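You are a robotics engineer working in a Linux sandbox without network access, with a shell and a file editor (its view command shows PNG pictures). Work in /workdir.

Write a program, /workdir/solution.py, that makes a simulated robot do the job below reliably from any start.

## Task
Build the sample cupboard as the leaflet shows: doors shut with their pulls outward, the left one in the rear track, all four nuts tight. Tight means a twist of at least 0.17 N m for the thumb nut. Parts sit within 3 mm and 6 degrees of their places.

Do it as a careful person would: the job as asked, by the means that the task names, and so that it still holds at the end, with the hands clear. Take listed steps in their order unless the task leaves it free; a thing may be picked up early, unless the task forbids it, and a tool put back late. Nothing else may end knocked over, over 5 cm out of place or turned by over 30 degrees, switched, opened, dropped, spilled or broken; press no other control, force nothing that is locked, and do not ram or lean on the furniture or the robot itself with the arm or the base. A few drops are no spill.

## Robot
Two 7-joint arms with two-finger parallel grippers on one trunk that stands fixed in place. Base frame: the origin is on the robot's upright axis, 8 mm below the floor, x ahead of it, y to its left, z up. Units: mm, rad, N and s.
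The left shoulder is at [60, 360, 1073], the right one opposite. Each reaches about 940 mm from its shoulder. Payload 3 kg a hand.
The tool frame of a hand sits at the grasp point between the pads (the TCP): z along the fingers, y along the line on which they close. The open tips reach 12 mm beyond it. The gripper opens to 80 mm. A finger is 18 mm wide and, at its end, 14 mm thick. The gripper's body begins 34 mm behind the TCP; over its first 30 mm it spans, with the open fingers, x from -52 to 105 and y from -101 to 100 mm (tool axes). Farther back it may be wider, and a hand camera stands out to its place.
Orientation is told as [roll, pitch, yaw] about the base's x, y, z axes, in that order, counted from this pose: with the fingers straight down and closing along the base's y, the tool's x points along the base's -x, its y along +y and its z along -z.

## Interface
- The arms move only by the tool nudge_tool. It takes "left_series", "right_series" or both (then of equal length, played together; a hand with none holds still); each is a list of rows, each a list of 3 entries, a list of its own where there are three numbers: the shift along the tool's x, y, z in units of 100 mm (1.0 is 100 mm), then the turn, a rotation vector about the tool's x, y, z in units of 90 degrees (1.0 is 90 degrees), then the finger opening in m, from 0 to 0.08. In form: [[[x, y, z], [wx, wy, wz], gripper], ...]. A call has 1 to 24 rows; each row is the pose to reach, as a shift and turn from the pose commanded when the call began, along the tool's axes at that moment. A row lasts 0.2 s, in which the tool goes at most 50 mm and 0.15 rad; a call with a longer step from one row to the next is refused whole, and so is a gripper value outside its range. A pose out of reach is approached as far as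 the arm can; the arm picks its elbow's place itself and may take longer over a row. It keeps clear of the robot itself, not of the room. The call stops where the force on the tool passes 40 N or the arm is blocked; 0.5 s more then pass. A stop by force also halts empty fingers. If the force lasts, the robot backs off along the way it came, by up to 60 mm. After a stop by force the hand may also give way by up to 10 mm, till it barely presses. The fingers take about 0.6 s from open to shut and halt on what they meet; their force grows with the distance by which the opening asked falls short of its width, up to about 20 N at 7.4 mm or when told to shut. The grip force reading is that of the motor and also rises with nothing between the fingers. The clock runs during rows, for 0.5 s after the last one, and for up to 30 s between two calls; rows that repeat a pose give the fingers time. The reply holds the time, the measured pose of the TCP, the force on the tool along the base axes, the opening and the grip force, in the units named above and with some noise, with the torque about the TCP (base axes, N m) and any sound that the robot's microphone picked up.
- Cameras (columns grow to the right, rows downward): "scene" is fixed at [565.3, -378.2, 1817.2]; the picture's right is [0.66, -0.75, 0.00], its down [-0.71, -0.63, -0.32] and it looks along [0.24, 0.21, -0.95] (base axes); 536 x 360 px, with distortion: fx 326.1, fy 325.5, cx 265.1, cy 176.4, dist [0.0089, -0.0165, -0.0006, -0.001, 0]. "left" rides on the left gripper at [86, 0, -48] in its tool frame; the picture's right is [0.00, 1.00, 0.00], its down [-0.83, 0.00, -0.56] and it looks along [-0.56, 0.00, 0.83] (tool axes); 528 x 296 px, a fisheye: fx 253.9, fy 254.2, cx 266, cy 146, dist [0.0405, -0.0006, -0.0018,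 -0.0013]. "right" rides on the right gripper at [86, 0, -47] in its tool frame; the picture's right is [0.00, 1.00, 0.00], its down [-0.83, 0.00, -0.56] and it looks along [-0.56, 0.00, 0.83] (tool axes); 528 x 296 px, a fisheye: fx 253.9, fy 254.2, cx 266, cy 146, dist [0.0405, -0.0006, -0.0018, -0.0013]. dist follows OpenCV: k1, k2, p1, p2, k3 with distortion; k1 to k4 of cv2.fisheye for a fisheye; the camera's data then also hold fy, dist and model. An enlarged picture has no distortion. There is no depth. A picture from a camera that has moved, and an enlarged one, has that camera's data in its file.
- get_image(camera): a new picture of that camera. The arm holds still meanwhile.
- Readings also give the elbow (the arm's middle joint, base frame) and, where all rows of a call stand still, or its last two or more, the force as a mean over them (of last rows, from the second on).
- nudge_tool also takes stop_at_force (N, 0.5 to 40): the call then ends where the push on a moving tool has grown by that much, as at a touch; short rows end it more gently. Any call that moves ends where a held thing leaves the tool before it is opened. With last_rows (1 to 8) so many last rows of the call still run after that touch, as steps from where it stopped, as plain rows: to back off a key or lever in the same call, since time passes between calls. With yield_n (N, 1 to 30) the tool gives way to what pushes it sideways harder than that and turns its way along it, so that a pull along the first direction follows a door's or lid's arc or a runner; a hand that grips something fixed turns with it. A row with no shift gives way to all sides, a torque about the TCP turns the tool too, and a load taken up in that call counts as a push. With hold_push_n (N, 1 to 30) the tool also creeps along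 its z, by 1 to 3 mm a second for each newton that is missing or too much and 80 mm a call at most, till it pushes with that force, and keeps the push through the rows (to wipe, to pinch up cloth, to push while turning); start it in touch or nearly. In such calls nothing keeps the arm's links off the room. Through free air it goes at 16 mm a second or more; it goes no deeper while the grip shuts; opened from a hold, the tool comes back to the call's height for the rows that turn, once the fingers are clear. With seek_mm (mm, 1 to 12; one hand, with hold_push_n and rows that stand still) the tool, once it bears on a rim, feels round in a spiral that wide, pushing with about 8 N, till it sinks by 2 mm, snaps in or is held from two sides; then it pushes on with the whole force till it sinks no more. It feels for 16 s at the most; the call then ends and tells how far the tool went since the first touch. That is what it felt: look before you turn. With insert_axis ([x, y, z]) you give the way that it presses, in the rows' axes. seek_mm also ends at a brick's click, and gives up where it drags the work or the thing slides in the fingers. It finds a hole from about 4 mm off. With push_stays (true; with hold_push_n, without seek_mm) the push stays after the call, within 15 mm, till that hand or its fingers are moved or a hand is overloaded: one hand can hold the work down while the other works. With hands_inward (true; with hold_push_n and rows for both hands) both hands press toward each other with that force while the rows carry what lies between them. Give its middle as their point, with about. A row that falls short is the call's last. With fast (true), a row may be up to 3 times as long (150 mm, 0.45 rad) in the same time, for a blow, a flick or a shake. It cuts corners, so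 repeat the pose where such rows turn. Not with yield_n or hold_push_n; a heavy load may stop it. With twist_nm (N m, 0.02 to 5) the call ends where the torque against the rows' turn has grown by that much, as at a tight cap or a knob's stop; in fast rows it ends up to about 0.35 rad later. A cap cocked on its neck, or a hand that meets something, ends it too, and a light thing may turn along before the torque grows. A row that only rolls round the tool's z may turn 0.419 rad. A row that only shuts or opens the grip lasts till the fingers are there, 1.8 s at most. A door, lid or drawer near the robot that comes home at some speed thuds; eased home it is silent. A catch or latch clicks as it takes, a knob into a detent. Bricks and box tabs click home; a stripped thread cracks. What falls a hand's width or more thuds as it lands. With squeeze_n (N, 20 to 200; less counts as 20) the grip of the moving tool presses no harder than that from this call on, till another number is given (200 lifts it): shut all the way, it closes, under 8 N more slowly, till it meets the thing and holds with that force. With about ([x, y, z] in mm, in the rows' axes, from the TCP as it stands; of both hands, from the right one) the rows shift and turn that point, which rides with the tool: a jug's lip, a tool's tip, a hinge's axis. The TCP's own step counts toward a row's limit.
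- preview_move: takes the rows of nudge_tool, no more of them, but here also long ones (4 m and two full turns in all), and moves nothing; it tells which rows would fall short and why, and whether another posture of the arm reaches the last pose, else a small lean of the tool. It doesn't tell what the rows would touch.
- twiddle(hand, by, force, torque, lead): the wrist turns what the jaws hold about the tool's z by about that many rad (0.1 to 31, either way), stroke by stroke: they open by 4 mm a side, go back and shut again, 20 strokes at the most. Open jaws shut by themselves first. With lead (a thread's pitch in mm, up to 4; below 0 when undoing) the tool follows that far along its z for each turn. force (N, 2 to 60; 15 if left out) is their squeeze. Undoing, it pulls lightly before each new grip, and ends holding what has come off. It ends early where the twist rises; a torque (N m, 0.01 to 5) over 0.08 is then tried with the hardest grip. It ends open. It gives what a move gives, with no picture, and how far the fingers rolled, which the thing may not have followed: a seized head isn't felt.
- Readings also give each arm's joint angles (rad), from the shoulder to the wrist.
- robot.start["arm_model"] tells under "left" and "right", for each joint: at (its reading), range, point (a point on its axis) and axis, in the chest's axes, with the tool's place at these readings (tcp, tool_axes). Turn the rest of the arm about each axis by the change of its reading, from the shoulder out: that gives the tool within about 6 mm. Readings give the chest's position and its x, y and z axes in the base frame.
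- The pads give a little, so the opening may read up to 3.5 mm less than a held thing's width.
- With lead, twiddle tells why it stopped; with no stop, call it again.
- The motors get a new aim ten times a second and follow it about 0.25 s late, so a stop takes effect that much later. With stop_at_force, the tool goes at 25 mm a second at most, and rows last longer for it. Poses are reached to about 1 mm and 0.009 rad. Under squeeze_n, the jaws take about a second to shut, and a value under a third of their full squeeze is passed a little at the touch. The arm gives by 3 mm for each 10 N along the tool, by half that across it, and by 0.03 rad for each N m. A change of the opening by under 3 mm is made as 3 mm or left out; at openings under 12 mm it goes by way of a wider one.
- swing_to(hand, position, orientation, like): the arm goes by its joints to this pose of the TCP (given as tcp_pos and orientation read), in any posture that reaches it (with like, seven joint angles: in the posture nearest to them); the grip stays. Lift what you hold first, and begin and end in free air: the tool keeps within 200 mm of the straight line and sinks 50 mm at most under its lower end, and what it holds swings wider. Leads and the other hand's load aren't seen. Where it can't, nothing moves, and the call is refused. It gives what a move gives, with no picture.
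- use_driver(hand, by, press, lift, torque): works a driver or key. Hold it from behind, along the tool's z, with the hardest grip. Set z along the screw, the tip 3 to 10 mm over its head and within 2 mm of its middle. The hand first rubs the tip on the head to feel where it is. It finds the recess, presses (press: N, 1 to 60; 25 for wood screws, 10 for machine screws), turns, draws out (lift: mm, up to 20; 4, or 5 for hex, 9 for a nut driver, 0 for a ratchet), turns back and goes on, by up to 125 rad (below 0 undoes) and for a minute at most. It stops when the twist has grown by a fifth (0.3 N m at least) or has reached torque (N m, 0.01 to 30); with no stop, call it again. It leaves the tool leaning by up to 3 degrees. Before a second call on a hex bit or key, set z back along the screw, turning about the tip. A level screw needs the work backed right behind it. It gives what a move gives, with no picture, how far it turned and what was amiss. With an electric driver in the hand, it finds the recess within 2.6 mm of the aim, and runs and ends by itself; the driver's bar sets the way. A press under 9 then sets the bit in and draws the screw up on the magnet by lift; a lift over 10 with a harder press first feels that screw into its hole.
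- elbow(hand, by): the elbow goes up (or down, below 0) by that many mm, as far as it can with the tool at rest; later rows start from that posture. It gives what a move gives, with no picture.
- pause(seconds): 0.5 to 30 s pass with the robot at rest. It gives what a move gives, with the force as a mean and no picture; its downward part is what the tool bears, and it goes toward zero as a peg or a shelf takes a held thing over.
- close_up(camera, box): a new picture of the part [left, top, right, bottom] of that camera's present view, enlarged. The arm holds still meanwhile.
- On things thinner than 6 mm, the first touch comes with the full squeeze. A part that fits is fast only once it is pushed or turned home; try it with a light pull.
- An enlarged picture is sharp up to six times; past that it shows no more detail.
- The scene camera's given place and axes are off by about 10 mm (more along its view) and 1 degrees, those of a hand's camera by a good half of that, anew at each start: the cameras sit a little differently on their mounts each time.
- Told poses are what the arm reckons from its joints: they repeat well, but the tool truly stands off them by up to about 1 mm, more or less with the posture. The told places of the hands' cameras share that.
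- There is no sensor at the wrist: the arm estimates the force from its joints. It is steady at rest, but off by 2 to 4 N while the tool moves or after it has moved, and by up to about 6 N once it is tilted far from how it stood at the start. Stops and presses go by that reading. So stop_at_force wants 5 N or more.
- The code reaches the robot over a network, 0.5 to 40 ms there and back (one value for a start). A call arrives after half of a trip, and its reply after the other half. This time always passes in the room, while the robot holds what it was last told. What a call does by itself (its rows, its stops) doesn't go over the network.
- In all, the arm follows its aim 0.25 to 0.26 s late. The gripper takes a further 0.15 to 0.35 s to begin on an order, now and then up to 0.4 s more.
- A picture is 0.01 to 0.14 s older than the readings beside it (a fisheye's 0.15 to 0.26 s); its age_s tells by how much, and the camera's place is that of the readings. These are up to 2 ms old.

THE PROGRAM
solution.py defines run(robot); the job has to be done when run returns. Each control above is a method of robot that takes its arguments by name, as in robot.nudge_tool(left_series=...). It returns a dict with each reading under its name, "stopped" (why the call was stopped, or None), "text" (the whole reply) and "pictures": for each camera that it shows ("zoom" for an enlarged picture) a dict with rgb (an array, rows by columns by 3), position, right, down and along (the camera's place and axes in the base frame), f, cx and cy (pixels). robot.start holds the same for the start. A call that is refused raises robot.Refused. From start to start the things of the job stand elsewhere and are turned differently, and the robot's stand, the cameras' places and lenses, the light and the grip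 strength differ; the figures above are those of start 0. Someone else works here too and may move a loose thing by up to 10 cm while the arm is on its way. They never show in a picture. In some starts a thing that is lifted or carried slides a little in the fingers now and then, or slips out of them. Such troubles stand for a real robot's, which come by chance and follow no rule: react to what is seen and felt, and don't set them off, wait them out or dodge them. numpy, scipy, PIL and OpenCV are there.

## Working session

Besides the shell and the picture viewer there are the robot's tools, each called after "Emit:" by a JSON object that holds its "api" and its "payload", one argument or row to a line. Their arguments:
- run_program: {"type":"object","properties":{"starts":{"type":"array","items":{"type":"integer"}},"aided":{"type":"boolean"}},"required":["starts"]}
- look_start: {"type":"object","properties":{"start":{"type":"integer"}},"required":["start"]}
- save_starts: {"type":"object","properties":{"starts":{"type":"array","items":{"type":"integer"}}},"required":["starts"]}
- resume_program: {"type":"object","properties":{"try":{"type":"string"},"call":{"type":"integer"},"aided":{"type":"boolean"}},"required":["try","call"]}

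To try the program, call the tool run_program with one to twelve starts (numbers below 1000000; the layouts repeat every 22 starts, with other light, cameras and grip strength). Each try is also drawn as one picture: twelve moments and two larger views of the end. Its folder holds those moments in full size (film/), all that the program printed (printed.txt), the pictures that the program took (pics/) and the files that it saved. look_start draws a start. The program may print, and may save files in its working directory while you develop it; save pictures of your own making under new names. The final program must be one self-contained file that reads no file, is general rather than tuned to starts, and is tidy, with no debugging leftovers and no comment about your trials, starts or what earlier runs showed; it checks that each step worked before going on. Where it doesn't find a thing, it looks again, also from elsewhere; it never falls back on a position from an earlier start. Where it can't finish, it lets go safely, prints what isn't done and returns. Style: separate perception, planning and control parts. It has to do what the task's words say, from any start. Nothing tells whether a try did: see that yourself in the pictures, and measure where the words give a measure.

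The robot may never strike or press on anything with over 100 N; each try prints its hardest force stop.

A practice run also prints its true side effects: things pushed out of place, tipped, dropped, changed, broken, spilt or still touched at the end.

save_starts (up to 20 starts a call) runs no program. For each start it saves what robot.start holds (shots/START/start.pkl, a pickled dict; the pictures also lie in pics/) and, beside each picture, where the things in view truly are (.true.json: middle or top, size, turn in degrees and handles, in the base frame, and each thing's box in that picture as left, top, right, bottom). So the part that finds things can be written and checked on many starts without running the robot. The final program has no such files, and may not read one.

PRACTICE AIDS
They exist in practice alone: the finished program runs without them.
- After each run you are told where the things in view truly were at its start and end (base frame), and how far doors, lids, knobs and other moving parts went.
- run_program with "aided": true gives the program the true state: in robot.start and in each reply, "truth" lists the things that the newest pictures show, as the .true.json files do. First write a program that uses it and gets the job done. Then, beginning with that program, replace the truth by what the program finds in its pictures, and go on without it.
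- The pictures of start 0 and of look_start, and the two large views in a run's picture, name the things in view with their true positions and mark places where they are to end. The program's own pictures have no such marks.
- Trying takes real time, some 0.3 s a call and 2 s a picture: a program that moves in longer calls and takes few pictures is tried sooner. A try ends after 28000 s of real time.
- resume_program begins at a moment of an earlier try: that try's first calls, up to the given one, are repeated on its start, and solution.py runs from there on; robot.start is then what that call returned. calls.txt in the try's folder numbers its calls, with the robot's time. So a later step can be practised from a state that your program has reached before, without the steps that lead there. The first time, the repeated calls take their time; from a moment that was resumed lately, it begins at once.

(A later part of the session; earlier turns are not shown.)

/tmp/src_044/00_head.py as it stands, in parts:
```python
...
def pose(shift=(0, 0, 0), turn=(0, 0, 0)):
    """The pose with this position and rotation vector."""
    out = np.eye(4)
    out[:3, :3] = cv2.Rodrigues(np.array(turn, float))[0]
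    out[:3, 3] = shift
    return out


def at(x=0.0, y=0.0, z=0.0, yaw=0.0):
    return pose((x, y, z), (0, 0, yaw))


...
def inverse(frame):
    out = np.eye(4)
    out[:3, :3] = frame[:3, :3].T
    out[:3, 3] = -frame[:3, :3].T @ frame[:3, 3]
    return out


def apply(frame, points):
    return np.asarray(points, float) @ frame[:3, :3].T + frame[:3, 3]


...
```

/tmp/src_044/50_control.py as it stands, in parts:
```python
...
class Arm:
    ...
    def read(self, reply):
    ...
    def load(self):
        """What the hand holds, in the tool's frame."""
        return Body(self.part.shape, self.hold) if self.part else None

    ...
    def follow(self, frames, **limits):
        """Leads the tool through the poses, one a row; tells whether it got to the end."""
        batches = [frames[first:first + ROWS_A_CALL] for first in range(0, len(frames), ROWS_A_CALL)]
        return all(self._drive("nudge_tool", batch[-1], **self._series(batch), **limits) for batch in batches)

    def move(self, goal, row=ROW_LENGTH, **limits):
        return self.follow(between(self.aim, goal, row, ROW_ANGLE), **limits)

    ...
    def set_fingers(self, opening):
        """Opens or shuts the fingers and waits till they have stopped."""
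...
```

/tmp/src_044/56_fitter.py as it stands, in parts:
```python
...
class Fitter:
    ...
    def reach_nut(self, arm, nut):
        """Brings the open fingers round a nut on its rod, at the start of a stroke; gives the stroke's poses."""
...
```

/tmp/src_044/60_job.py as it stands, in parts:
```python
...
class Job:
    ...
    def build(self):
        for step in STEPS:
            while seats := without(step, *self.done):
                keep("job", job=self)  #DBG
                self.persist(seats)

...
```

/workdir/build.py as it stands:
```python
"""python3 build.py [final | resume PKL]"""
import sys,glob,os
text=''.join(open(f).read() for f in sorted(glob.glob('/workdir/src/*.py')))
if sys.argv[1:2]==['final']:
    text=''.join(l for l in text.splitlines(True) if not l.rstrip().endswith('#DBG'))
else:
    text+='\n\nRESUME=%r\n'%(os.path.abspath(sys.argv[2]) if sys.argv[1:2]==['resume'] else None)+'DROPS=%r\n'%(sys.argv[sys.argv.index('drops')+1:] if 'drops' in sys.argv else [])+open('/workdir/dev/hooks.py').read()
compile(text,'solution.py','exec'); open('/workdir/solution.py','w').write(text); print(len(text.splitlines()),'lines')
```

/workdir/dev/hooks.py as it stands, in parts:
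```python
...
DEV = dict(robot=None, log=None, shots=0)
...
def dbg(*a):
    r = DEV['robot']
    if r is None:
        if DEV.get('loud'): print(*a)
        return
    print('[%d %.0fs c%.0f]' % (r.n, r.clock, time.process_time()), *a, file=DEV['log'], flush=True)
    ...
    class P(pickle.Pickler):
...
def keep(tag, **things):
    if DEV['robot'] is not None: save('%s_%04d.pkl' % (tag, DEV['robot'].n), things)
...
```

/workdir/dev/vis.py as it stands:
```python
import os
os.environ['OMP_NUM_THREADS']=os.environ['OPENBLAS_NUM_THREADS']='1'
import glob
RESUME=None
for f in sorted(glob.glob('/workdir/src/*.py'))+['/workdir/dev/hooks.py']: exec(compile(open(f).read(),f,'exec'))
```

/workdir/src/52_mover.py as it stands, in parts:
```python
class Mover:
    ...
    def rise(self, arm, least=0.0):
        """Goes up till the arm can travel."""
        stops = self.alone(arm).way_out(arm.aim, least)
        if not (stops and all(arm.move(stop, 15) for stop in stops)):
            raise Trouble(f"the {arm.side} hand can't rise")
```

```bash
cd /workdir && python3 dev/drift.py 'right door' '039*' '036*' | python3 -c "
import sys
for l in sys.stdin:
    h,_,r=l.partition(' ')
    print(h,' | '.join((lambda n,v:n+':'+v[0]+('..'+v[-1] if len(v)>1 else ''))(p.split(':')[0],p.split(':')[1].split()) for p in r.split(' | ') if ':' in p))"; python3 dev/drift.py 'left door' '039*' '036*' | python3 -c "
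import sys
for l in sys.stdin:
    h,_,r=l.partition(' ')
    print(h,' | '.join((lambda n,v:n+':'+v[0]+('..'+v[-1] if len(v)>1 else ''))(p.split(':')[0],p.split(':')[1].split()) for p in r.split(' | ') if ':' in p))"
```

```text
036_start198 right :-3,0,0..1,0,0 | top:1,0,0 | rear l:1,0,0..1,1,0 | front :1,1,0..-1,0,0 | front :-1,0,0..-1,0,0 | rear r:-1,0,0..0,0,0
036_start199 right :-4,0,0..0,0,0 | top:0,0,0 | front :0,0,0 | front :0,0,0..0,0,0 | rear l:0,0,0..0,0,1 | rear r:0,0,1..0,0,0 | front :0,0,0..-1,0,0
036_start200 right :-4,0,0..0,0,0 | top:0,0,0 | front :0,0,0..0,0,0 | rear r:0,0,0..0,0,0 | front :0,0,0..-1,0,-1 | rear l:-1,0,-1 | rear l:-1,0,-1..0,0,0
036_start201 right :-4,-1,0..0,0,0 | top:0,0,0 | front :0,0,0..0,0,0 | rear l:0,0,0..1,1,0 | rear r:1,1,0..1,0,0 | front :1,0,0..1,0,0
036_start202 
036_start203 right :-3,0,0..-1,-1,0 | top:-1,-1,0 | rear r:-1,-1,0..-1,-1,0 | front :-1,-1,0..-1,1,0 | rear l:-1,1,0..-2,0,0 | front :-2,0,0..-2,0,0
036_start204 right :-4,1,0..1,0,0 | top:1,0,0 | front :1,0,0..0,0,0 | front :0,0,0..0,0,0 | rear r:0,0,0..0,-1,0 | rear l:0,-1,0..0,0,0
036_start205 right :-5,0,0..-1,0,0 | top:-1,0,0 | front :-1,0,0..0,0,0 | rear r:0,0,0..-1,-1,0 | front :-1,-1,0..-1,-1,0 | rear l:-1,-1,0..-1,0,0
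036_start206 right :-4,0,0..0,0,0 | top:0,0,0 | front :0,0,0..1,1,0 | rear r:1,1,0..0,1,0 | rear l:0,1,0..0,1,0 | front :0,1,0..0,0,0
036_start207 right :-3,-1,0..0,0,0 | top:0,0,0 | rear l:0,0,0..0,1,0 | front :0,1,0..0,1,0 | front :0,1,0..-1,0,0 | rear r:-1,0,0..0,1,0
036_start208 right :-4,0,0..0,0,0 | top:0,0,0 | front :0,0,0 | rear l:0,0,0..0,0,0 | front :0,0,0..-1,-1,0 | rear r:-1,-1,0..0,0,0
036_start209 right :-4,0,0..0,0,0 | top:0,0,0 | rear r:0,0,0..0,0,0 | front :0,0,0..0,-1,0 | front :0,-1,0..0,0,0 | rear l:0,0,0..0,0,0
039_start210 right :-5,1,0..0,0,0 | top:0,0,0 | front :0,0,0..0,0,0 | rear l:0,0,0..-1,0,0 | rear r:-1,0,0..-1,-1,0 | front :-1,-1,0..0,1,0
039_start211 right :-4,1,0..0,0,0 | top:0,0,0 | front :0,0,0..0,1,0 | rear r:0,1,0..-1,0,0 | front :-1,0,0..-1,0,0 | rear l:-1,0,0..-2,0,0
039_start212 right :-3,2,0..1,1,0 | top:1,1,0 | front :1,1,0..-1,0,0 | rear l:-1,0,0..-1,0,0 | front :-1,0,0..-2,0,0 | rear r:-2,0,0..-2,0,0
039_start213 right :-4,0,0..0,-1,0 | top:0,-1,0 | front :0,-1,0..-1,0,0 | rear l:-1,0,0..-3,0,0 | front :-3,0,0..-3,0,0 | rear r:-3,0,0..-4,1,0
039_start214 right :-4,0,0..1,0,0 | top:1,0,0 | front :1,0,0..0,0,0 | rear r:0,0,0 | rear l:0,0,0..-3,0,0 | rear r:-3,0,0..-2,1,0 | front :-2,1,0..0,0,0
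039_start215 right :-4,0,0..0,0,0 | top:0,0,0 | front :0,0,0..-1,0,0 | rear l:-1,0,0..0,0,0 | front :0,0,0..0,0,0 | rear r:0,0,0..-1,0,0
039_start216 right :-4,0,0..-1,0,0 | top:-1,0,0 | rear l:-1,0,0..-1,0,0 | front :-1,0,0..-1,0,0 | front :-1,0,0..-1,0,0 | rear r:-1,0,0..-1,0,0
039_start217 right :-6,1,0..-2,0,0 | top:-2,0,0 | front :-2,0,0..-2,-1,-1 | rear l:-2,-1,-1..-2,1,0 | front :-2,1,0..-1,0,0 | rear r:-1,0,0..-3,0,0
039_start218 right :-5,0,0..-2,-1,0 | top:-2,-1,0 | front :-2,-1,0..-2,0,0 | rear l:-2,0,0..-1,0,0 | rear r:-1,0,0..-1,0,0 | front :-1,0,0..-1,0,0
039_start219 right :-3,0,0..0,0,0 | top:0,0,0 | rear l:0,0,0..0,0,0 | front :0,0,0..0,1,0 | front :0,1,0..-1,0,0 | rear r:-1,0,0..0,0,0
039_start220 right :-4,0,0..0,1,0 | top:0,1,0 | front :0,1,0..0,0,0 | rear l:0,0,0..0,0,0 | front :0,0,0..-1,0,0 | rear r:-1,0,0..0,1,0
039_start221 right :-5,0,0..-1,-1,0 | top:-1,-1,0 | front :-1,-1,0..-1,-1,0 | rear l:-1,-1,0 | rear l:-1,-1,0
036_start198 left d:3,-1,0..0,-1,0 | right :0,-1,0 | top:0,-1,0 | rear l:0,-1,0..1,-1,0 | front :1,-1,0..1,1,0 | front :1,1,0..1,0,0 | rear r:1,0,0..2,-1,0
036_start199 left d:5,1,0..0,1,0 | right :0,1,0 | top:0,1,0 | front :0,1,0 | front :0,1,0..0,0,0 | rear l:0,0,0..1,-1,1 | rear r:1,-1,1..1,0,0 | front :1,0,0..0,0,0
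036_start200 left d:4,1,0..0,0,0 | right :0,0,0..0,0,0 | top:0,0,0 | front :0,0,0..1,0,0 | rear r:1,0,0..1,0,0 | front :1,0,0..1,1,-1 | rear l:1,1,-1 | rear l:1,1,-1..2,-1,0
036_start201 left d:5,1,-1..1,1,0 | right :1,1,0 | top:1,1,0 | front :1,1,0..1,-1,0 | rear l:1,-1,0..1,0,0 | rear r:1,0,0..2,0,0 | front :2,0,0
036_start202 
036_start203 left d:4,0,0..0,0,0 | right :0,0,0 | top:0,0,0 | rear r:0,0,0..0,0,0 | front :0,0,0..0,0,0 | rear l:0,0,0..-1,0,0 | front :-1,0,0..-1,0,0
036_start204 left d:4,0,0..0,0,0 | right :0,0,0 | top:0,0,0 | front :0,0,0..-1,0,0 | front :-1,0,0..0,1,0 | rear r:0,1,0..1,0,0 | rear l:1,0,0..0,1,0
036_start205 left d:3,0,0..-1,1,0 | right :-1,1,0 | top:-1,1,0 | front :-1,1,0..1,0,0 | rear r:1,0,0..0,1,0 | front :0,1,0..1,1,0 | rear l:1,1,0..1,1,0
036_start206 left d:5,0,1..1,-1,1 | right :1,-1,1 | top:1,-1,1 | front :1,-1,1..2,0,0 | rear r:2,0,0..1,0,0 | rear l:1,0,0..2,-1,0 | front :2,-1,0..1,1,0
036_start207 left d:5,0,0..0,0,0 | right :0,0,0 | top:0,0,0 | rear l:0,0,0..0,0,0 | front :0,0,0..1,0,0 | front :1,0,0..0,0,0 | rear r:0,0,0..1,0,0
036_start208 left d:4,1,0..0,1,0 | right :0,1,0 | top:0,1,0..0,-1,0 | front :0,-1,0..0,-1,0 | rear l:0,-1,0..0,0,0 | front :0,0,0..-1,0,0 | rear r:-1,0,0..0,0,0
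036_start209 left d:3,1,0..1,0,0 | right :1,0,0 | top:1,0,0 | rear r:1,0,0..2,-1,0 | front :2,-1,0..1,0,0 | front :1,0,0..2,-1,0 | rear l:2,-1,0..2,-1,0
039_start210 left d:3,0,0..0,1,0 | right :0,1,0 | top:0,1,0 | front :0,1,0..0,1,0 | rear l:0,1,0..-1,0,0 | rear r:-1,0,0..0,0,0 | front :0,0,0..1,0,0
039_start211 left d:4,1,0..0,1,0 | right :0,1,0 | top:0,1,0 | front :0,1,0..0,0,0 | rear r:0,0,0..0,-1,0 | front :0,-1,0..0,0,0 | rear l:0,0,0..0,0,0
039_start212 left d:5,0,1..1,0,0 | right :1,0,0 | top:1,0,0 | front :1,0,0..0,1,0 | rear l:0,1,0..0,0,0 | front :0,0,0..0,0,0 | rear r:0,0,0..0,1,0
039_start213 left d:4,-1,0..0,0,0 | right :0,0,0 | top:0,0,0 | front :0,0,0..1,0,0 | rear l:1,0,0..0,0,0 | front :0,0,0..0,0,0 | rear r:0,0,0..0,0,0
039_start214 left d:4,0,0..0,0,1 | right :0,0,1..0,0,0 | top:0,0,0 | front :0,0,0..0,1,0 | rear r:0,1,0 | rear l:0,1,0..-1,1,0 | rear r:-1,1,0..1,0,1 | front :1,0,1..1,-1,1
039_start215 left d:4,0,0..0,1,0 | right :0,1,0 | top:0,1,0 | front :0,1,0..0,1,0 | rear l:0,1,0..1,-1,0 | front :1,-1,0..1,-1,0 | rear r:1,-1,0..0,1,0
039_start216 left d:4,0,0..0,0,0 | right :0,0,0 | top:0,0,0 | rear l:0,0,0..0,0,0 | front :0,0,0..0,0,0 | front :0,0,0..0,0,0 | rear r:0,0,0..0,0,0
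039_start217 left d:4,0,0..-1,0,0 | right :-1,0,0 | top:-1,0,0 | front :-1,0,0..-1,0,0 | rear l:-1,0,0..0,0,0 | front :0,0,0..1,0,0 | rear r:1,0,0..-1,1,0
039_start218 left d:3,-1,0..-2,0,0 | right :-2,0,0 | top:-2,0,0 | front :-2,0,0..-1,0,0 | rear l:-1,0,0..0,0,0 | rear r:0,0,0..0,-1,0 | front :0,-1,0..0,-1,0
039_start219 left d:5,0,0..1,0,0 | right :1,0,0 | top:1,0,0 | rear l:1,0,0..1,-1,0 | front :1,-1,0..0,0,0 | front :0,0,0..0,0,0 | rear r:0,0,0..1,0,0
039_start220 left d:4,0,0..0,0,0 | right :0,0,0 | top:0,0,0 | front :0,0,0..1,-1,0 | rear l:1,-1,0..0,0,0 | front :0,0,0..0,0,0 | rear r:0,0,0..1,0,0
039_start221 left d:4,0,0..0,0,0 | right :0,0,0 | top:0,0,0 | front :0,0,0..1,0,0 | rear l:1,0,0 | rear l:1,0,0
```

```bash
cd /workdir && cat > dev/drift3.py <<'EOF'
exec(open('/workdir/dev/vis.py').read())
import re
r='runs/'+sys.argv[1]; L=load(r)
lines=[l.rstrip() for l in open(r+'/dbg.txt')]
marks=[(int(m.group(1)),m.group(2)) for l in lines for m in [re.match(r'\[(\d+) .*\] == (.*nut)',l)] if m]+[(len(L),'end')]
k=int(sys.argv[2]); a,b=marks[k][0],marks[k+1][0]; print(marks)
n0=int(sys.argv[3]); cnt=0
for i in range(a,b):
    n,kw,rep=L[i]
    if n!='nudge_tool': continue
    if 'twist_nm' in kw: cnt+=1
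    if not n0<=cnt<n0+int(sys.argv[4]): continue
    T=rep.get('truth')
    B=[t for t in T or [] if t['name']=='cupboard base']
    sd=[k for k in kw if k.endswith('series')][0][:-7]
    print(i,len(kw[sd+'_series']),kw.get('twist_nm'),rep[sd+'_tcp_pos'],rep[sd+'_orientation'],rep[sd+'_finger_gap'],rep[sd+'_contact_force'],B and (B[0]['centre'][:2],B[0]['yaw']),[t['centre'][1] for t in T or [] if t['name'] in('sliding door',)],[t['centre'][:2] for t in T if t['name']=='thumb nut' and np.hypot(*(np.array(t['centre'])-rep[sd+'_tcp_pos'])[:2])<20])
EOF
python3 dev/drift3.py 039_start213 1 1 8
```

```text
[(771, 'front left nut'), (910, 'rear left nut'), (1053, 'front right nut'), (1192, 'rear right nut'), (1339, 'end')]
957 20 0.3 [583.5, 58.6, 904.3] [-0.002, -0.003, 0.194] 23.7 [-4.3, -4.9, -0.5] ([514.0, -69.0], -96.0) [-118.0, -6.0] [[583.0, 59.0]]
958 3 None [583.5, 58.6, 904.3] [-0.002, -0.003, 0.195] 33.6 [0.0, 0.9, -1.3] ([514.0, -69.0], -96.0) [-118.0, -6.0] [[583.0, 59.0]]
959 1 None [584.2, 60.1, 904.5] [-0.002, -0.003, 0.195] 33.6 [-0.2, 0.8, -1.5] ([514.0, -69.0], -96.0) [-118.0, -6.0] [[583.0, 59.0]]
960 8 None [583.8, 59.9, 904.1] [0.002, 0.002, 2.998] 33.6 [-0.8, 0.2, -1.4] ([514.0, -69.0], -96.0) [-118.0, -6.0] [[583.0, 59.0]]
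961 3 None [584.8, 59.6, 904.5] [0.002, 0.002, 2.993] 25.1 [1.5, -2.6, -1.1] ([514.0, -68.0], -96.0) [-117.0, -5.0] [[584.0, 60.0]]
962 1 None [584.8, 59.6, 904.5] [0.002, 0.002, 2.993] 25.1 [1.4, -2.5, -1.2] ([514.0, -68.0], -96.0) [-117.0, -5.0] [[584.0, 60.0]]
963 20 0.3 [583.8, 59.6, 904.4] [-0.002, 0.0, 0.194] 25.1 [-1.9, -1.6, 0.0] ([514.0, -68.0], -96.0) [-117.0, -5.0] [[584.0, 60.0]]
964 3 None [583.7, 59.5, 904.4] [0.0, 0.0, 0.192] 34.0 [-0.3, 2.0, -0.1] ([514.0, -68.0], -96.0) [-117.0, -5.0] [[584.0, 60.0]]
965 1 None [584.1, 60.3, 904.3] [-0.002, 0.0, 0.192] 34.0 [-0.9, 1.7, -0.3] ([514.0, -68.0], -96.0) [-117.0, -5.0] [[584.0, 60.0]]
966 8 None [584.4, 60.0, 904.6] [0.0, -0.004, 3.002] 34.0 [0.1, 1.0, -0.6] ([514.0, -68.0], -96.0) [-117.0, -5.0] [[584.0, 60.0]]
967 3 None [584.4, 59.8, 904.4] [0.0, -0.004, 2.99] 23.0 [0.1, 0.2, -0.1] ([515.0, -68.0], -96.0) [-117.0, -5.0] [[584.0, 61.0]]
968 1 None [584.4, 59.8, 904.4] [0.0, -0.004, 2.99] 23.0 [0.0, 0.2, 0.0] ([515.0, -68.0], -96.0) [-117.0, -5.0] [[584.0, 61.0]]
969 20 0.3 [584.1, 59.8, 904.1] [0.0, -0.004, 0.197] 23.0 [0.3, 1.0, 0.5] ([515.0, -68.0], -96.0) [-117.0, -5.0] [[584.0, 61.0]]
970 3 None [584.1, 59.8, 904.1] [0.0, -0.004, 0.197] 34.0 [0.7, 0.9, 0.3] ([515.0, -68.0], -96.0) [-117.0, -5.0] [[584.0, 61.0]]
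971 1 None [584.1, 59.8, 904.1] [0.0, -0.004, 0.197] 34.0 [0.8, 0.9, 0.3] ([515.0, -68.0], -96.0) [-117.0, -5.0] [[584.0, 61.0]]
972 8 None [584.3, 59.8, 904.7] [0.0, -0.002, 2.997] 34.0 [1.4, 0.8, 0.0] ([515.0, -68.0], -96.0) [-117.0, -5.0] [[584.0, 61.0]]
973 3 None [584.4, 59.8, 904.3] [0.0, -0.003, 2.994] 25.1 [1.6, 1.6, 0.0] ([515.0, -68.0], -96.0) [-117.0, -5.0] [[584.0, 61.0]]
974 1 None [584.4, 59.8, 904.3] [0.0, -0.003, 2.994] 25.1 [1.7, 1.6, 0.0] ([515.0, -68.0], -96.0) [-117.0, -5.0] [[584.0, 61.0]]
975 20 0.3 [584.2, 59.7, 904.1] [0.002, -0.004, 0.192] 25.1 [-1.3, 0.4, 0.0] ([515.0, -68.0], -96.0) [-117.0, -5.0] [[584.0, 61.0]]
976 3 None [584.2, 59.7, 904.1] [0.002, -0.004, 0.192] 34.0 [0.3, 0.4, -0.4] ([515.0, -68.0], -96.0) [-117.0, -5.0] [[584.0, 61.0]]
977 1 None [584.2, 59.7, 904.1] [0.002, -0.004, 0.192] 34.0 [0.4, 0.4, -0.4] ([515.0, -68.0], -96.0) [-117.0, -5.0] [[584.0, 61.0]]
978 8 None [583.7, 59.9, 904.8] [0.002, -0.002, 2.998] 34.0 [-0.7, 0.7, -1.4] ([515.0, -68.0], -96.0) [-117.0, -5.0] [[584.0, 61.0]]
979 3 None [583.7, 59.9, 904.7] [0.0, -0.002, 2.995] 23.9 [-1.0, 0.0, -0.9] ([515.0, -68.0], -96.0) [-116.0, -5.0] [[584.0, 61.0]]
980 1 None [583.7, 59.9, 904.7] [0.0, -0.002, 2.995] 23.9 [-1.0, 0.1, -0.9] ([515.0, -68.0], -96.0) [-116.0, -5.0] [[584.0, 61.0]]
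981 20 0.3 [584.5, 60.0, 904.4] [0.0, -0.003, 0.193] 23.7 [0.7, 1.6, -0.7] ([514.0, -68.0], -96.0) [-116.0, -5.0] [[583.0, 61.0]]
982 3 None [584.5, 60.1, 904.4] [0.0, -0.003, 0.193] 33.8 [0.6, 1.0, -0.9] ([514.0, -68.0], -96.0) [-116.0, -5.0] [[583.0, 61.0]]
983 1 None [584.5, 60.1, 904.4] [0.0, -0.003, 0.193] 33.8 [0.7, 1.0, -0.9] ([514.0, -68.0], -96.0) [-116.0, -5.0] [[583.0, 61.0]]
984 8 None [584.2, 60.2, 904.8] [-0.004, 0.002, 2.998] 33.8 [1.0, 1.3, 0.6] ([514.0, -68.0], -96.0) [-116.0, -5.0] [[583.0, 61.0]]
985 3 None [584.1, 60.2, 904.0] [-0.004, 0.002, 2.998] 24.6 [0.6, 0.4, 0.9] ([514.0, -68.0], -96.0) [-116.0, -5.0] [[583.0, 61.0]]
986 1 None [584.1, 60.2, 904.0] [-0.004, 0.002, 2.998] 24.6 [0.5, 0.2, 1.0] ([514.0, -68.0], -96.0) [-116.0, -5.0] [[583.0, 61.0]]
987 20 0.3 [583.6, 60.2, 903.7] [-0.002, 0.002, 0.194] 24.6 [0.5, 0.7, 0.9] ([514.0, -68.0], -96.0) [-116.0, -5.0] [[583.0, 61.0]]
988 3 None [583.7, 60.2, 904.1] [-0.002, 0.002, 0.194] 34.7 [1.3, 1.2, 0.9] ([514.0, -68.0], -96.0) [-116.0, -5.0] [[583.0, 61.0]]
989 1 None [583.7, 60.3, 904.2] [-0.002, 0.002, 0.194] 34.7 [1.3, 1.2, 0.9] ([514.0, -68.0], -96.0) [-116.0, -5.0] [[583.0, 61.0]]
990 8 None [583.3, 60.4, 904.4] [-0.003, 0.003, 3.0] 34.7 [0.0, 0.7, -1.3] ([514.0, -68.0], -96.0) [-116.0, -5.0] [[583.0, 61.0]]
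991 3 None [583.4, 60.1, 904.3] [-0.002, 0.003, 2.99] 23.7 [-0.5, 0.1, -0.8] ([514.0, -68.0], -96.0) [-116.0, -5.0] [[583.0, 61.0]]
992 1 None [583.4, 60.1, 904.3] [-0.002, 0.003, 2.99] 23.7 [-0.5, 0.2, -0.8] ([514.0, -68.0], -96.0) [-116.0, -5.0] [[583.0, 61.0]]
993 20 0.3 [584.6, 60.0, 903.9] [-0.003, 0.001, 0.192] 23.7 [-0.4, 1.5, -0.9] ([514.0, -68.0], -96.0) [-116.0, -5.0] [[583.0, 61.0]]
994 3 None [584.5, 60.0, 904.0] [-0.003, 0.0, 0.192] 33.6 [-0.2, 1.4, -1.0] ([514.0, -68.0], -96.0) [-116.0, -5.0] [[583.0, 61.0]]
995 1 None [584.5, 60.1, 904.0] [-0.003, 0.0, 0.192] 33.6 [-0.1, 1.3, -1.0] ([514.0, -68.0], -96.0) [-116.0, -5.0] [[583.0, 61.0]]
996 8 None [584.3, 60.5, 904.2] [-0.002, -0.001, 3.0] 33.6 [1.1, 1.0, 0.1] ([514.0, -68.0], -96.0) [-116.0, -5.0] [[583.0, 61.0]]
997 3 None [584.3, 60.0, 904.4] [-0.002, -0.002, 2.997] 23.5 [0.9, 1.1, 0.0] ([514.0, -68.0], -96.0) [-116.0, -5.0] [[583.0, 61.0]]
998 1 None [584.3, 60.0, 904.4] [-0.002, -0.002, 2.997] 23.5 [0.8, 1.1, 0.0] ([514.0, -68.0], -96.0) [-116.0, -5.0] [[583.0, 61.0]]
999 20 0.3 [584.1, 60.0, 904.0] [-0.004, -0.002, 0.194] 23.5 [0.2, -0.1, 0.2] ([514.0, -68.0], -96.0) [-116.0, -5.0] [[583.0, 61.0]]
1000 3 None [584.1, 60.0, 904.0] [-0.004, -0.002, 0.194] 34.5 [0.3, 0.0, 0.2] ([514.0, -68.0], -96.0) [-116.0, -5.0] [[583.0, 61.0]]
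1001 1 None [584.1, 60.0, 904.1] [-0.004, -0.002, 0.194] 34.5 [0.3, -0.1, 0.2] ([514.0, -68.0], -96.0) [-116.0, -5.0] [[583.0, 61.0]]
1002 8 None [584.4, 59.7, 904.1] [-0.002, 0.002, 2.999] 34.5 [1.4, 0.8, -0.7] ([514.0, -68.0], -96.0) [-116.0, -5.0] [[583.0, 61.0]]
1003 3 None [584.5, 59.8, 904.1] [-0.002, 0.002, 2.996] 24.2 [1.8, 1.1, -1.0] ([515.0, -68.0], -96.0) [-116.0, -5.0] [[583.0, 61.0]]
1004 1 None [584.5, 59.8, 904.1] [-0.002, 0.002, 2.996] 24.2 [1.8, 1.2, -1.0] ([515.0, -68.0], -96.0) [-116.0, -5.0] [[583.0, 61.0]]
```

```bash
cd /workdir && cat > dev/drift4.py <<'EOF'
exec(open('/workdir/dev/vis.py').read())
import collections
S=collections.defaultdict(list); Bm=collections.defaultdict(list)
for r in sorted(sum((glob.glob('runs/'+a) for a in sys.argv[1:]),[])):
    L=load(r); prev=None; on=False; last_tw=-99
    for i,(n,kw,rep) in enumerate(L):
        T=isinstance(rep,dict) and rep.get('truth')
        if not T or n!='nudge_tool': continue
        sd=[k for k in kw if k.endswith('series')][0]; rows=kw[sd]
        if 'twist_nm' in kw: on=True; last_tw=i
        D=[t['centre'][:2] for t in T if t['name']=='sliding door']; P=[t['centre'][:2] for t in T if t['name']=='cupboard base']
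        if len(D)<2 or not P: continue
        cur=(abs(D[0][1]-D[1][1]),np.array(P[0]),i)
        if on and prev and i-prev[2]==1:
            ph=('stroke-stop' if rep['stopped'] else 'stroke') if 'twist_nm' in kw else 'close' if rows[0][2]==0 and not np.any(np.abs(rows[-1][0])>1e-4) else 'open' if not np.any(np.abs(rows[-1][:2])>1e-4) else 'wind' if i-last_tw<5 else 'other'
            S[ph].append(prev[0]-cur[0]); Bm[ph].append(np.abs(cur[1]-prev[1]))
        prev=cur
for k,v in S.items(): v=np.array(v); print(k,len(v),'sum %.0f +- %.0f'%(v.sum(),np.sqrt((v**2).sum())),'base moves',np.mean(Bm[k],0),np.max(Bm[k],0))
EOF
python3 dev/drift4.py '032*' '036*' '039*'; grep -n "def measure_fitted" -A32 src/*.py | cut -d- -f3- ; grep -n "def plan_retreat" -B2 -A22 src/40_plan.py; sed -n 1,225p src/40_plan.py
```

```text
stroke 1866 sum -1 +- 9 base moves [0.07 0.04] [3. 2.]
open 2027 sum 0 +- 2 base moves [0.01 0.01] [2. 4.]
wind 3501 sum 0 +- 0 base moves [0. 0.] [0. 0.]
close 3859 sum 22 +- 15 base moves [0.03 0.05] [1. 3.]
stroke-stop 602 sum 9 +- 4 base moves [0.02 0.01] [1. 1.]
other 653 sum -3 +- 4 base moves [0.02 0.02] [1. 2.]
src/32_fallen.py:202:def measure_fitted(scene, part, views):
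    """The pose of a part that was let go in the cupboard; None if it isn't seen."""
    track_cupboard(scene, scene.fitted[TOP_SEAT] if part.shape is NUT else scene.base, views)
    for view in views:
        view.offset = Offset(view.offset.pose)
        adjust([(body, [view]) for body in without(scene.cupboard, part)],
               {view.offset: (1, 1, 1, 0.002, 0.002, 0.002)}, scene.things)
    fit = relocate(part, views, (1.5, 1.5, 2, 0.015, 0.012, 0.02), scene.things)
    dbg("  inspected", round(fit.score, 2), step_between(part.pose, fit.pose) * K6)  #DBG
    return fit.pose if fit.score > SEEN - 0.05 and (part.pose - fit.pose)[2, 3] < 5 else None


554-
555-
556:def plan_retreat(arms, scene, nut, seat):
557-    """A way to draw the cupboard clear of a nut at its foot, with the nut's seat still in reach; or None."""
558-    def room(frame):
559-        return clearance([Body(BASE, frame)], [nut], 1.5 * NUT_ROOM)
560-
561-    base, others = scene.base, without(scene.obstacles, *scene.cupboard, scene.room[0])
562-    frames = [base.pose @ at(*shift) for shift in itertools.product(range(-120, 121, 10), repeat=2)]
563-    for frame in sorted(frames, key=lambda frame: distance(base.pose, frame)[0] / 4 - room(frame)):
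564-        if (room(frame) > room(base.pose) + 8 and scene.edge_gap(Body(BASE, frame)) > -OVERHANG
565-                and clearance(swept(base, frame), others) >= clearance([base], others, 6)
566-                and seatings(Site(arms, NUT, obstacles_at(seat, frame, scene)), seat, frame)):
567-            return plan_dragging(arms, scene, frame)
568-    return None
569-
570-
571-def free_sockets(scene, part):
572-    """Where a panel may be left in the rack, or the top on its bearer: (pose, crampedness)."""
573-    carrier, = (body for body in scene.fixtures if body.shape is (BEARER if part.shape is TOP else RACK))
574-    offsets = np.linspace(*span(2 * RACK.high[0] - part.shape.high[0]), 7)
575-    slots = [at(x, y, RACK_FLOOR) for y in RACK_SLOTS for x in offsets]
576-    for socket in [at(z=BEARER.height)] if part.shape is TOP else slots:
577-        gap = clearance([Body(part.shape, carrier.pose @ socket)], without(scene.things, part, carrier))
578-        if gap > 4:
# ======================================================================
# Planning: reach and free ways
# ======================================================================

FULL_STRETCH = 715.0    # shoulder to wrist, a little short of the straight arm
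TRAVEL_GAP = 10.0       # kept to the things on the way
WALL_GAP = 170.0        # planned between the elbow's middle and the wall
ELBOW_PLAY = 120.0      # how far the elbow may stray from its planned place on the way
ARM_GAP = 25.0          # kept between the arms
STROKE_STEP = 0.14
DETOURS = ((450, 200, -20), (400, 50, 40), (480, 320, -60), (330, 150, 80))    # ahead of, inside and above the shoulder


def hand_bodies(tool, gap):
    return [Body(shape, tool) for shape in (fingers(round(gap)), PALM, CAMERA)]


class Posture:
    """How an arm stands to hold its tool at a pose: elbow up, but leaning away from a near wall."""

    def __init__(self, arm, tool):
        self.arm, self.tool = arm, tool
        upper, lower = np.hypot(UPPER_ARM_LENGTH, ELBOW_OFFSET), np.hypot(FOREARM_LENGTH, ELBOW_OFFSET)
        axis = tool[:3, 2]
        flange = tool[:3, 3] - WRIST_TO_TCP * axis
        self.forearm = unit(flange - arm.shoulder)
        for _ in range(3):
            self.outward = unit(self.forearm - (self.forearm @ axis) * axis)
            self.wrist = flange - WRIST_OFFSET * self.outward
            self.stretch = np.linalg.norm(self.wrist - arm.shoulder)
            ahead = (self.wrist - arm.shoulder) / self.stretch
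            above = unit(UP - ahead[2] * ahead)
            to_elbow = min(upper, (upper ** 2 - lower ** 2 + self.stretch ** 2) / (2 * self.stretch))
            rise = np.sqrt(max(0.0, upper ** 2 - to_elbow ** 2))
            aside = np.cross(above, ahead)
            lack = WALL_GAP - arm.wall_gap(arm.shoulder + to_elbow * ahead + rise * above)
            swivel = np.clip(lack / max(1.0, rise * aside @ arm.wall[:3, 1]), 0, 0.7)
            above = np.cos(swivel) * above - np.sin(swivel) * aside
            dip = np.arctan2(rise, self.stretch - to_elbow) + np.arctan(ELBOW_OFFSET / FOREARM_LENGTH)
            self.forearm = np.cos(dip) * ahead - np.sin(dip) * above
        climb = np.arctan2(rise, to_elbow) + np.arctan(ELBOW_OFFSET / UPPER_ARM_LENGTH)
        self.upper_arm = np.cos(climb) * ahead + np.sin(climb) * above
        self.elbow = arm.shoulder + to_elbow * ahead + rise * above
        self.bend = np.arctan2(self.forearm @ self.outward, self.forearm @ axis)
        self.roll = wrap(np.arctan2(self.outward @ tool[:3, 1], -self.outward @ tool[:3, 0]) - np.mean(arm.roll_range))
        self.spare_roll = np.ptp(arm.roll_range) / 2 - abs(self.roll)
        # Below zero, the posture comes too near the shoulder, the wall or the end of a joint.
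        self.spare = min((self.stretch - 265) / 100, (self.stretch * ahead[0] - 110) / 100,
                         (FULL_STRETCH - self.stretch) / 30, self.bend - 0.25, self.spare_roll - 0.2,
                         (arm.wall_gap(self.elbow) - WALL_GAP + 20) / 100)
        self.effort = ((max(0.0, self.stretch - 670) / 40) ** 2
                       + max(0.0, 0.7 - self.spare_roll) + max(0.0, 0.6 - self.bend))

    def bodies(self, gap):
        """The hand first, the upper arm last."""
        forearm = along(self.wrist, self.forearm, self.arm.sign * np.cross(self.tool[:3, 2], self.outward))
        upper_arm = along(self.arm.shoulder, self.upper_arm, unit(np.cross(self.upper_arm, UP)))
        return hand_bodies(self.tool, gap) + [Body(WRIST, forearm @ pose(turn=(np.pi / 2, 0, 0))),
                                              Body(FOREARM, forearm), Body(UPPER_ARM, upper_arm)]


class ElbowCourse:
    """How an arm's elbow will fare along some rows."""

    def __init__(self, arm, rows):
        self.arm, self.rows, self.planned = arm, rows, [Posture(arm, row).elbow for row in rows]
        now = arm.chain.forward(arm.joints)[1]
        self.play = max(ELBOW_PLAY, np.linalg.norm(now - Posture(arm, arm.aim).elbow) + 20)
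        self.least = min(ELBOW_SIZE, arm.wall_gap(now) - 1)

    def _allows(self, joints, elbow):
        return self.arm.wall_gap(elbow) >= self.least and self.arm.chain.allows(joints)

    def from_posture(self, joints):
        """What it costs to begin with these joint angles, and for how many rows the elbow then keeps near its plan."""
        for count, (row, wanted) in enumerate(zip(self.rows, self.planned)):
            joints, elbow = self.arm.chain.reach(joints, row)
            stray = np.linalg.norm(elbow - wanted)
            if stray > self.play or not self._allows(joints, elbow):
                return 1000 * (len(self.rows) - count) + stray, count
        return stray + max(0.0, WALL_GAP - self.arm.wall_gap(elbow)), len(self.rows)

    def best_swivel(self):
        """The joint angles to swivel through before the rows; none unless that is worth while."""
        options = [(self.from_posture(self.arm.joints)[0] - 45, [])]
        for sign in SIGNS if options[0][0] > 10 else ():
            swivel = []
            for joints, elbow in self.arm.chain.swivels(self.arm.joints, sign):
                if not self._allows(joints, elbow):
                    break
                swivel = [*swivel, joints]
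                options.append((self.from_posture(joints)[0] + 3 * len(swivel), swivel))
        return min(options, key=lambda option: option[0])[1]


class Space:
    """Where an arm can go with its fingers so far open and a load, given in the tool's frame."""

    def __init__(self, arm, obstacles, gap, load=None, other_arm=(), arm_gap=ARM_GAP):
        self.arm, self.gap, self.load, self.arm_gap = arm, gap, load, arm_gap
        self.obstacles = Solids(obstacles)
        self.other_arm = Solids(other_arm) if other_arm else None
        self.spare = 0.0

    def _bodies(self, posture):
        loads = [Body(self.load.shape, raised(posture.tool, -sag) @ self.load.pose) for sag in (0, SAG) if self.load]
        return loads + posture.bodies(self.gap)

    def _keeps_off(self, bodies, margin):
        return Solids(bodies[:-1]).clearance(self.obstacles, margin) >= margin

    def admitting(self, tool):
        """Widens the limits, if need be, so that the arm may leave this pose."""
        posture = Posture(self.arm, tool)
        self.spare = min(0.0, posture.spare - 0.05)
        if self.other_arm:
            self.arm_gap = min(self.arm_gap, Solids(self._bodies(posture)).clearance(self.other_arm, 99) - 8)
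        return self

    def strain(self, tool, margin=TRAVEL_GAP):
        """The posture's effort; infinite where it is out of reach or comes nearer to a thing than margin."""
        posture = Posture(self.arm, tool)
        if posture.spare < self.spare:
            return np.inf
        bodies = self._bodies(posture)
        if not self._keeps_off(bodies, margin):
            return np.inf
        if self.other_arm and Solids(bodies).clearance(self.other_arm, self.arm_gap) < self.arm_gap:
            return np.inf
        return posture.effort

    def clear_above(self, tool, least=0.0):
        """The lowest pose, straight above tool by least or more, from which the arm can travel, upwards too."""
        for height in least + np.arange(0.0, 240.0, 12.0):
            higher = (self._bodies(Posture(self.arm, raised(tool, height + rise))) for rise in (15, 35, 60))
            if (self.strain(raised(tool, height), TRAVEL_GAP + 1) < np.inf
                    and all(self._keeps_off(bodies, TRAVEL_GAP + 1) for bodies in higher)):
                return raised(tool, height)
        return None

    def way_out(self, tool, least):
        """The stops from tool to where the arm can travel, if any: straight up and, if need be, a little aside."""
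        for reach, bearing in [(0, 0), *itertools.product((6, 15), even_turns(8))]:
            above = self.clear_above(at(reach * np.cos(bearing), reach * np.sin(bearing)) @ tool, least)
            if above is not None:
                return [raised(tool, (above - tool)[2, 3]), above] if reach else [above]
        return []

    def can_leave(self, tool, margin):
        """Whether the arm can rise from a pose to where it travels, no nearer to a thing than margin."""
        above = self.clear_above(tool)
        return above is not None and all(self.strain(frame, margin) < np.inf
                                         for frame in between(tool, above, 20, 1)[:-1])

    def _leg(self, start, end):
        """Close poses on the straight way, turning the way round that the wrist allows; None if blocked."""
        if max(distance(start, end)) < 1e-6:
            return []
        if self.strain(end) == np.inf:
            return None
        leg = between(start, end, 22, 0.07)
        rolls = [Posture(self.arm, frame).roll for frame in [start, *leg[::6], end]]
        extra = 2 * np.pi * np.round((np.unwrap(rolls)[-1] - rolls[-1]) / (2 * np.pi))
        if extra:
            leg = [spun(stepped(start, step_between(start, end) * share), extra * share)
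                   for share in np.linspace(0, 1, 81)[1:]]
        free = all(self.strain(frame) < np.inf for first in (3, 1, 2, 0) for frame in leg[first::4])
        return leg if free else None

    def _stops(self, start, end):
        """Stops for ways up, across and down, the shortest ways first."""
        def over(frame, height, pull):
            inward = unit((self.arm.shoulder - frame[:3, 3])[:2]) * pull
            near = Posture(self.arm, frame).stretch < 600
            return at(*(0 * inward if near else inward), height - frame[2, 3]) @ frame

        low, high = sorted((start[2, 3], end[2, 3]))
        for rise, pull in sorted(itertools.product((0, 45, 90, 140, 200), (0, 30, 70)), key=sum):
            up, down = over(start, high + rise, pull), over(end, high + rise, pull)
            for turning_place in ([], [placed(up, down[:3, 3])], [placed(down, up[:3, 3])]):
                yield [up, *turning_place, down]
        for rise, pull in itertools.product((0, 70, 140, 210), (0, 50)):
            up, down = (over(frame, max(frame[2, 3], low + rise), pull) for frame in (start, end))
            for spot in DETOURS:
                hub = self.arm.before_shoulder(*spot)[:3, 3]
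                yield [up, placed(up, hub), placed(down, hub), down]

    def stroke(self, tool, angle):
        """Close poses on a free turn about the tool's axis, by angle if there is room, in the sense that tightens."""
        def free(sign):
            turned = (tool @ at(yaw=sign * STROKE_STEP * k) for k in range(1, 40))
            return list(itertools.takewhile(lambda frame: self.strain(frame, 1.0) < np.inf, turned))

        frames, count = [*free(-1)[::-1], tool, *free(1)], round(angle / STROKE_STEP) + 1
        first = max(0, len(frames) - count) // 2
        return frames[first:first + count]

    def route(self, start, end):
        """A free way as a list of close poses; None if there is none."""
        known = {}
        for stops in self._stops(start, end) if self.strain(end) < np.inf else ():
            frames = []
            for here, there in zip([start, *stops], [*stops, end]):
                key = here.tobytes() + there.tobytes()
                if key not in known:
                    known[key] = self._leg(here, there)
                if known[key] is None:
                    break
                frames += known[key]
            else:
                return frames
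        return None


# ======================================================================
# Planning: grasps
# ======================================================================

TILTS = (0.0, 0.15, -0.15, 0.3, -0.3, 0.45, -0.45, 0.6, -0.6)
STEEP_TILTS = (*TILTS, 0.8, -0.8, 1.0, -1.0, 1.2, -1.2)
LEANS = tuple(sorted(np.linspace(-0.44, 0.44, 23), key=abs))
LOOKOUT = 55.0          # how far over a grasp the hand takes its last look


@dataclass
```

```bash
cd /workdir && cat > dev/special.py <<'EOF'
def special(job):
    job.build()
    R=DEV['robot']; scene=job.scene; arm=job.worker; F=job.fitter
    def state():
        T=R.truth; B=[t for t in T if t['name']=='cupboard base'][0]; Bi=inverse(at(*B['centre'],np.radians(B['yaw'])))
        return B['centre'],B['yaw'],B['tilt'],[(t['name'][-5:],apply(Bi,t['centre'])[:2].round(0).tolist(),t['tilt']) for t in T if t['name'] in('sliding door','lipped shelf')]
    keep('job',job=job)
    nut=scene.fitted[job.done[-1]]
    stroke=F.reach_nut(arm,nut)
    ax=scene.base.pose[:3,0]
    k=int(np.argmax([abs(f[:3,1]@ax) for f in stroke])); arm.follow(stroke[:k+1]); g=arm.aim
    print('start',state())
    def shut(**kw):
        arm.opening=0; t=R.clock; arm.follow([arm.aim],**kw); return R.clock-t
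    shut(); pos=0
    for name,sign,pre,kw in (('plain',1,None,{}),('plain',-1,None,{}),('two',1,27,{}),('two',-1,27,{}),('sq100',1,None,dict(squeeze_n=100)),('sq100',-1,None,dict(squeeze_n=100)),('sq20',1,None,dict(squeeze_n=20)),('sq20',-1,None,dict(squeeze_n=20))):
        ts=[]
        for i in range(12):
            arm.set_fingers(34); pos+=sign; arm.move(at(*pos*ax)@g)
            if pre: arm.set_fingers(pre)
            ts.append(shut(**kw))
        print(name,sign,round(np.mean(ts),2),arm.gap,state())
    arm.set_fingers(40); job.mover.rise(arm,30)
EOF
python3 build.py resume runs/039_start213/job_1192.pkl
```

```text
3133 lines
```

Emit:
{"api": "resume_program", "payload": {
  "try": "039_start213",
  "call": 1192,
  "aided": true
}}

```text
start 213: the program ran to its end; ended at 2457 s after 457 calls; force stops 0; side effects: none; picture: runs/046_start213/film.png
truly, at the start (base frame, mm): cupboard base middle [635.0, -122.0, 819.0], turned -96.0 degrees; corner post middle [468.0, -351.0, 811.0], turned -102.0 degrees; corner post middle [527.0, -364.0, 811.0], turned -102.0 degrees; corner post middle [586.0, -376.0, 811.0], turned -102.0 degrees; corner post middle [645.0, -388.0, 811.0], turned -102.0 degrees; back panel middle [747.0, 180.0, 808.0], turned -118.0 degrees; side panel middle [595.0, 171.0, 808.0], turned -118.0 degrees; sliding door middle [667.0, 293.0, 806.0], turned -118.0 degrees; side panel middle [650.0, 142.0, 808.0], turned -118.0 degrees; sliding door middle [722.0, 264.0, 806.0], turned -118.0 degrees; divider panel middle [569.0, 241.0, 777.0], turned -118.0 degrees; lipped shelf middle [762.0, -146.0, 746.0], turned -96.0 degrees; cupboard top middle [596.0, -509.0, 767.0], turned 174.0 degrees;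 thumb nut middle [531.0, -13.0, 742.0], turned -62.0 degrees; thumb nut middle [470.0, -117.0, 742.0], turned 158.0 degrees; thumb nut middle [441.0, -184.0, 742.0], turned -65.0 degrees
truly, at the end (base frame, mm): cupboard base middle [537.0, -68.0, 819.0], turned -100.0 degrees; corner post middle [567.0, -211.0, 815.0], turned -11.0 degrees; corner post middle [614.0, 55.0, 815.0], turned -10.0 degrees; corner post middle [506.0, 74.0, 815.0], turned -10.0 degrees; corner post middle [459.0, -191.0, 815.0], turned -7.0 degrees; back panel middle [591.0, -78.0, 815.0], turned -100.0 degrees; side panel middle [514.0, -195.0, 815.0], turned 169.0 degrees; sliding door middle [468.0, -107.0, 815.0], turned 80.0 degrees; side panel middle [559.0, 59.0, 815.0], turned -10.0 degrees; sliding door middle [499.0, -4.0, 815.0], turned -100.0 degrees; divider panel middle [534.0, -68.0, 785.0], turned 170.0 degrees; lipped shelf middle [535.0, -67.0, 831.0], turned -100.0 degrees; cupboard top middle [537.0, -68.0, 899.0], turned -100.0 degrees; thumb nut middle [567.0, -211.0, 898.0], turned 4.0 degrees; thumb nut middle [506.0, 74.0, 898.0], turned 138.0 degrees; thumb nut middle [615.0, 55.0, 898.0], turned -50.0 degrees
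start ([516.0, -66.0, 819.0], -97.0, 0, [(' door', [55.0, -60.0], 0), (' door', [-56.0, -49.0], 0), ('shelf', [1.0, 0.0], 0)])
plain 1 1.09 23.7 ([522.0, -78.0, 819.0], -99.0, 0, [(' door', [54.0, -60.0], 0), (' door', [-57.0, -50.0], 0), ('shelf', [-2.0, -1.0], 0)])
plain -1 1.13 23.7 ([522.0, -68.0, 819.0], -98.0, 0, [(' door', [54.0, -60.0], 0), (' door', [-56.0, -49.0], 0), ('shelf', [1.0, -1.0], 0)])
two 1 1.13 23.7 ([527.0, -78.0, 819.0], -100.0, 0, [(' door', [53.0, -61.0], 0), (' door', [-55.0, -49.0], 0), ('shelf', [-3.0, -2.0], 0)])
two -1 1.13 23.2 ([527.0, -68.0, 819.0], -99.0, 0, [(' door', [52.0, -61.0], 0), (' door', [-56.0, -48.0], 0), ('shelf', [0.0, -2.0], 0)])
sq100 1 1.14 22.8 ([532.0, -78.0, 819.0], -100.0, 0, [(' door', [51.0, -61.0], 0), (' door', [-56.0, -50.0], 0), ('shelf', [-2.0, -2.0], 0)])
sq100 -1 1.15 22.8 ([531.0, -68.0, 819.0], -99.0, 0, [(' door', [50.0, -61.0], 0), (' door', [-57.0, -49.0], 0), ('shelf', [-1.0, -1.0], 0)])
sq20 1 1.78 23.0 ([536.0, -77.0, 819.0], -101.0, 0, [(' door', [51.0, -61.0], 0), (' door', [-58.0, -49.0], 0), ('shelf', [-2.0, -2.0], 0)])
sq20 -1 1.83 21.4 ([537.0, -68.0, 819.0], -100.0, 0, [(' door', [50.0, -61.0], 0), (' door', [-56.0, -49.0], 0), ('shelf', [-1.0, -2.0], 0)])
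```

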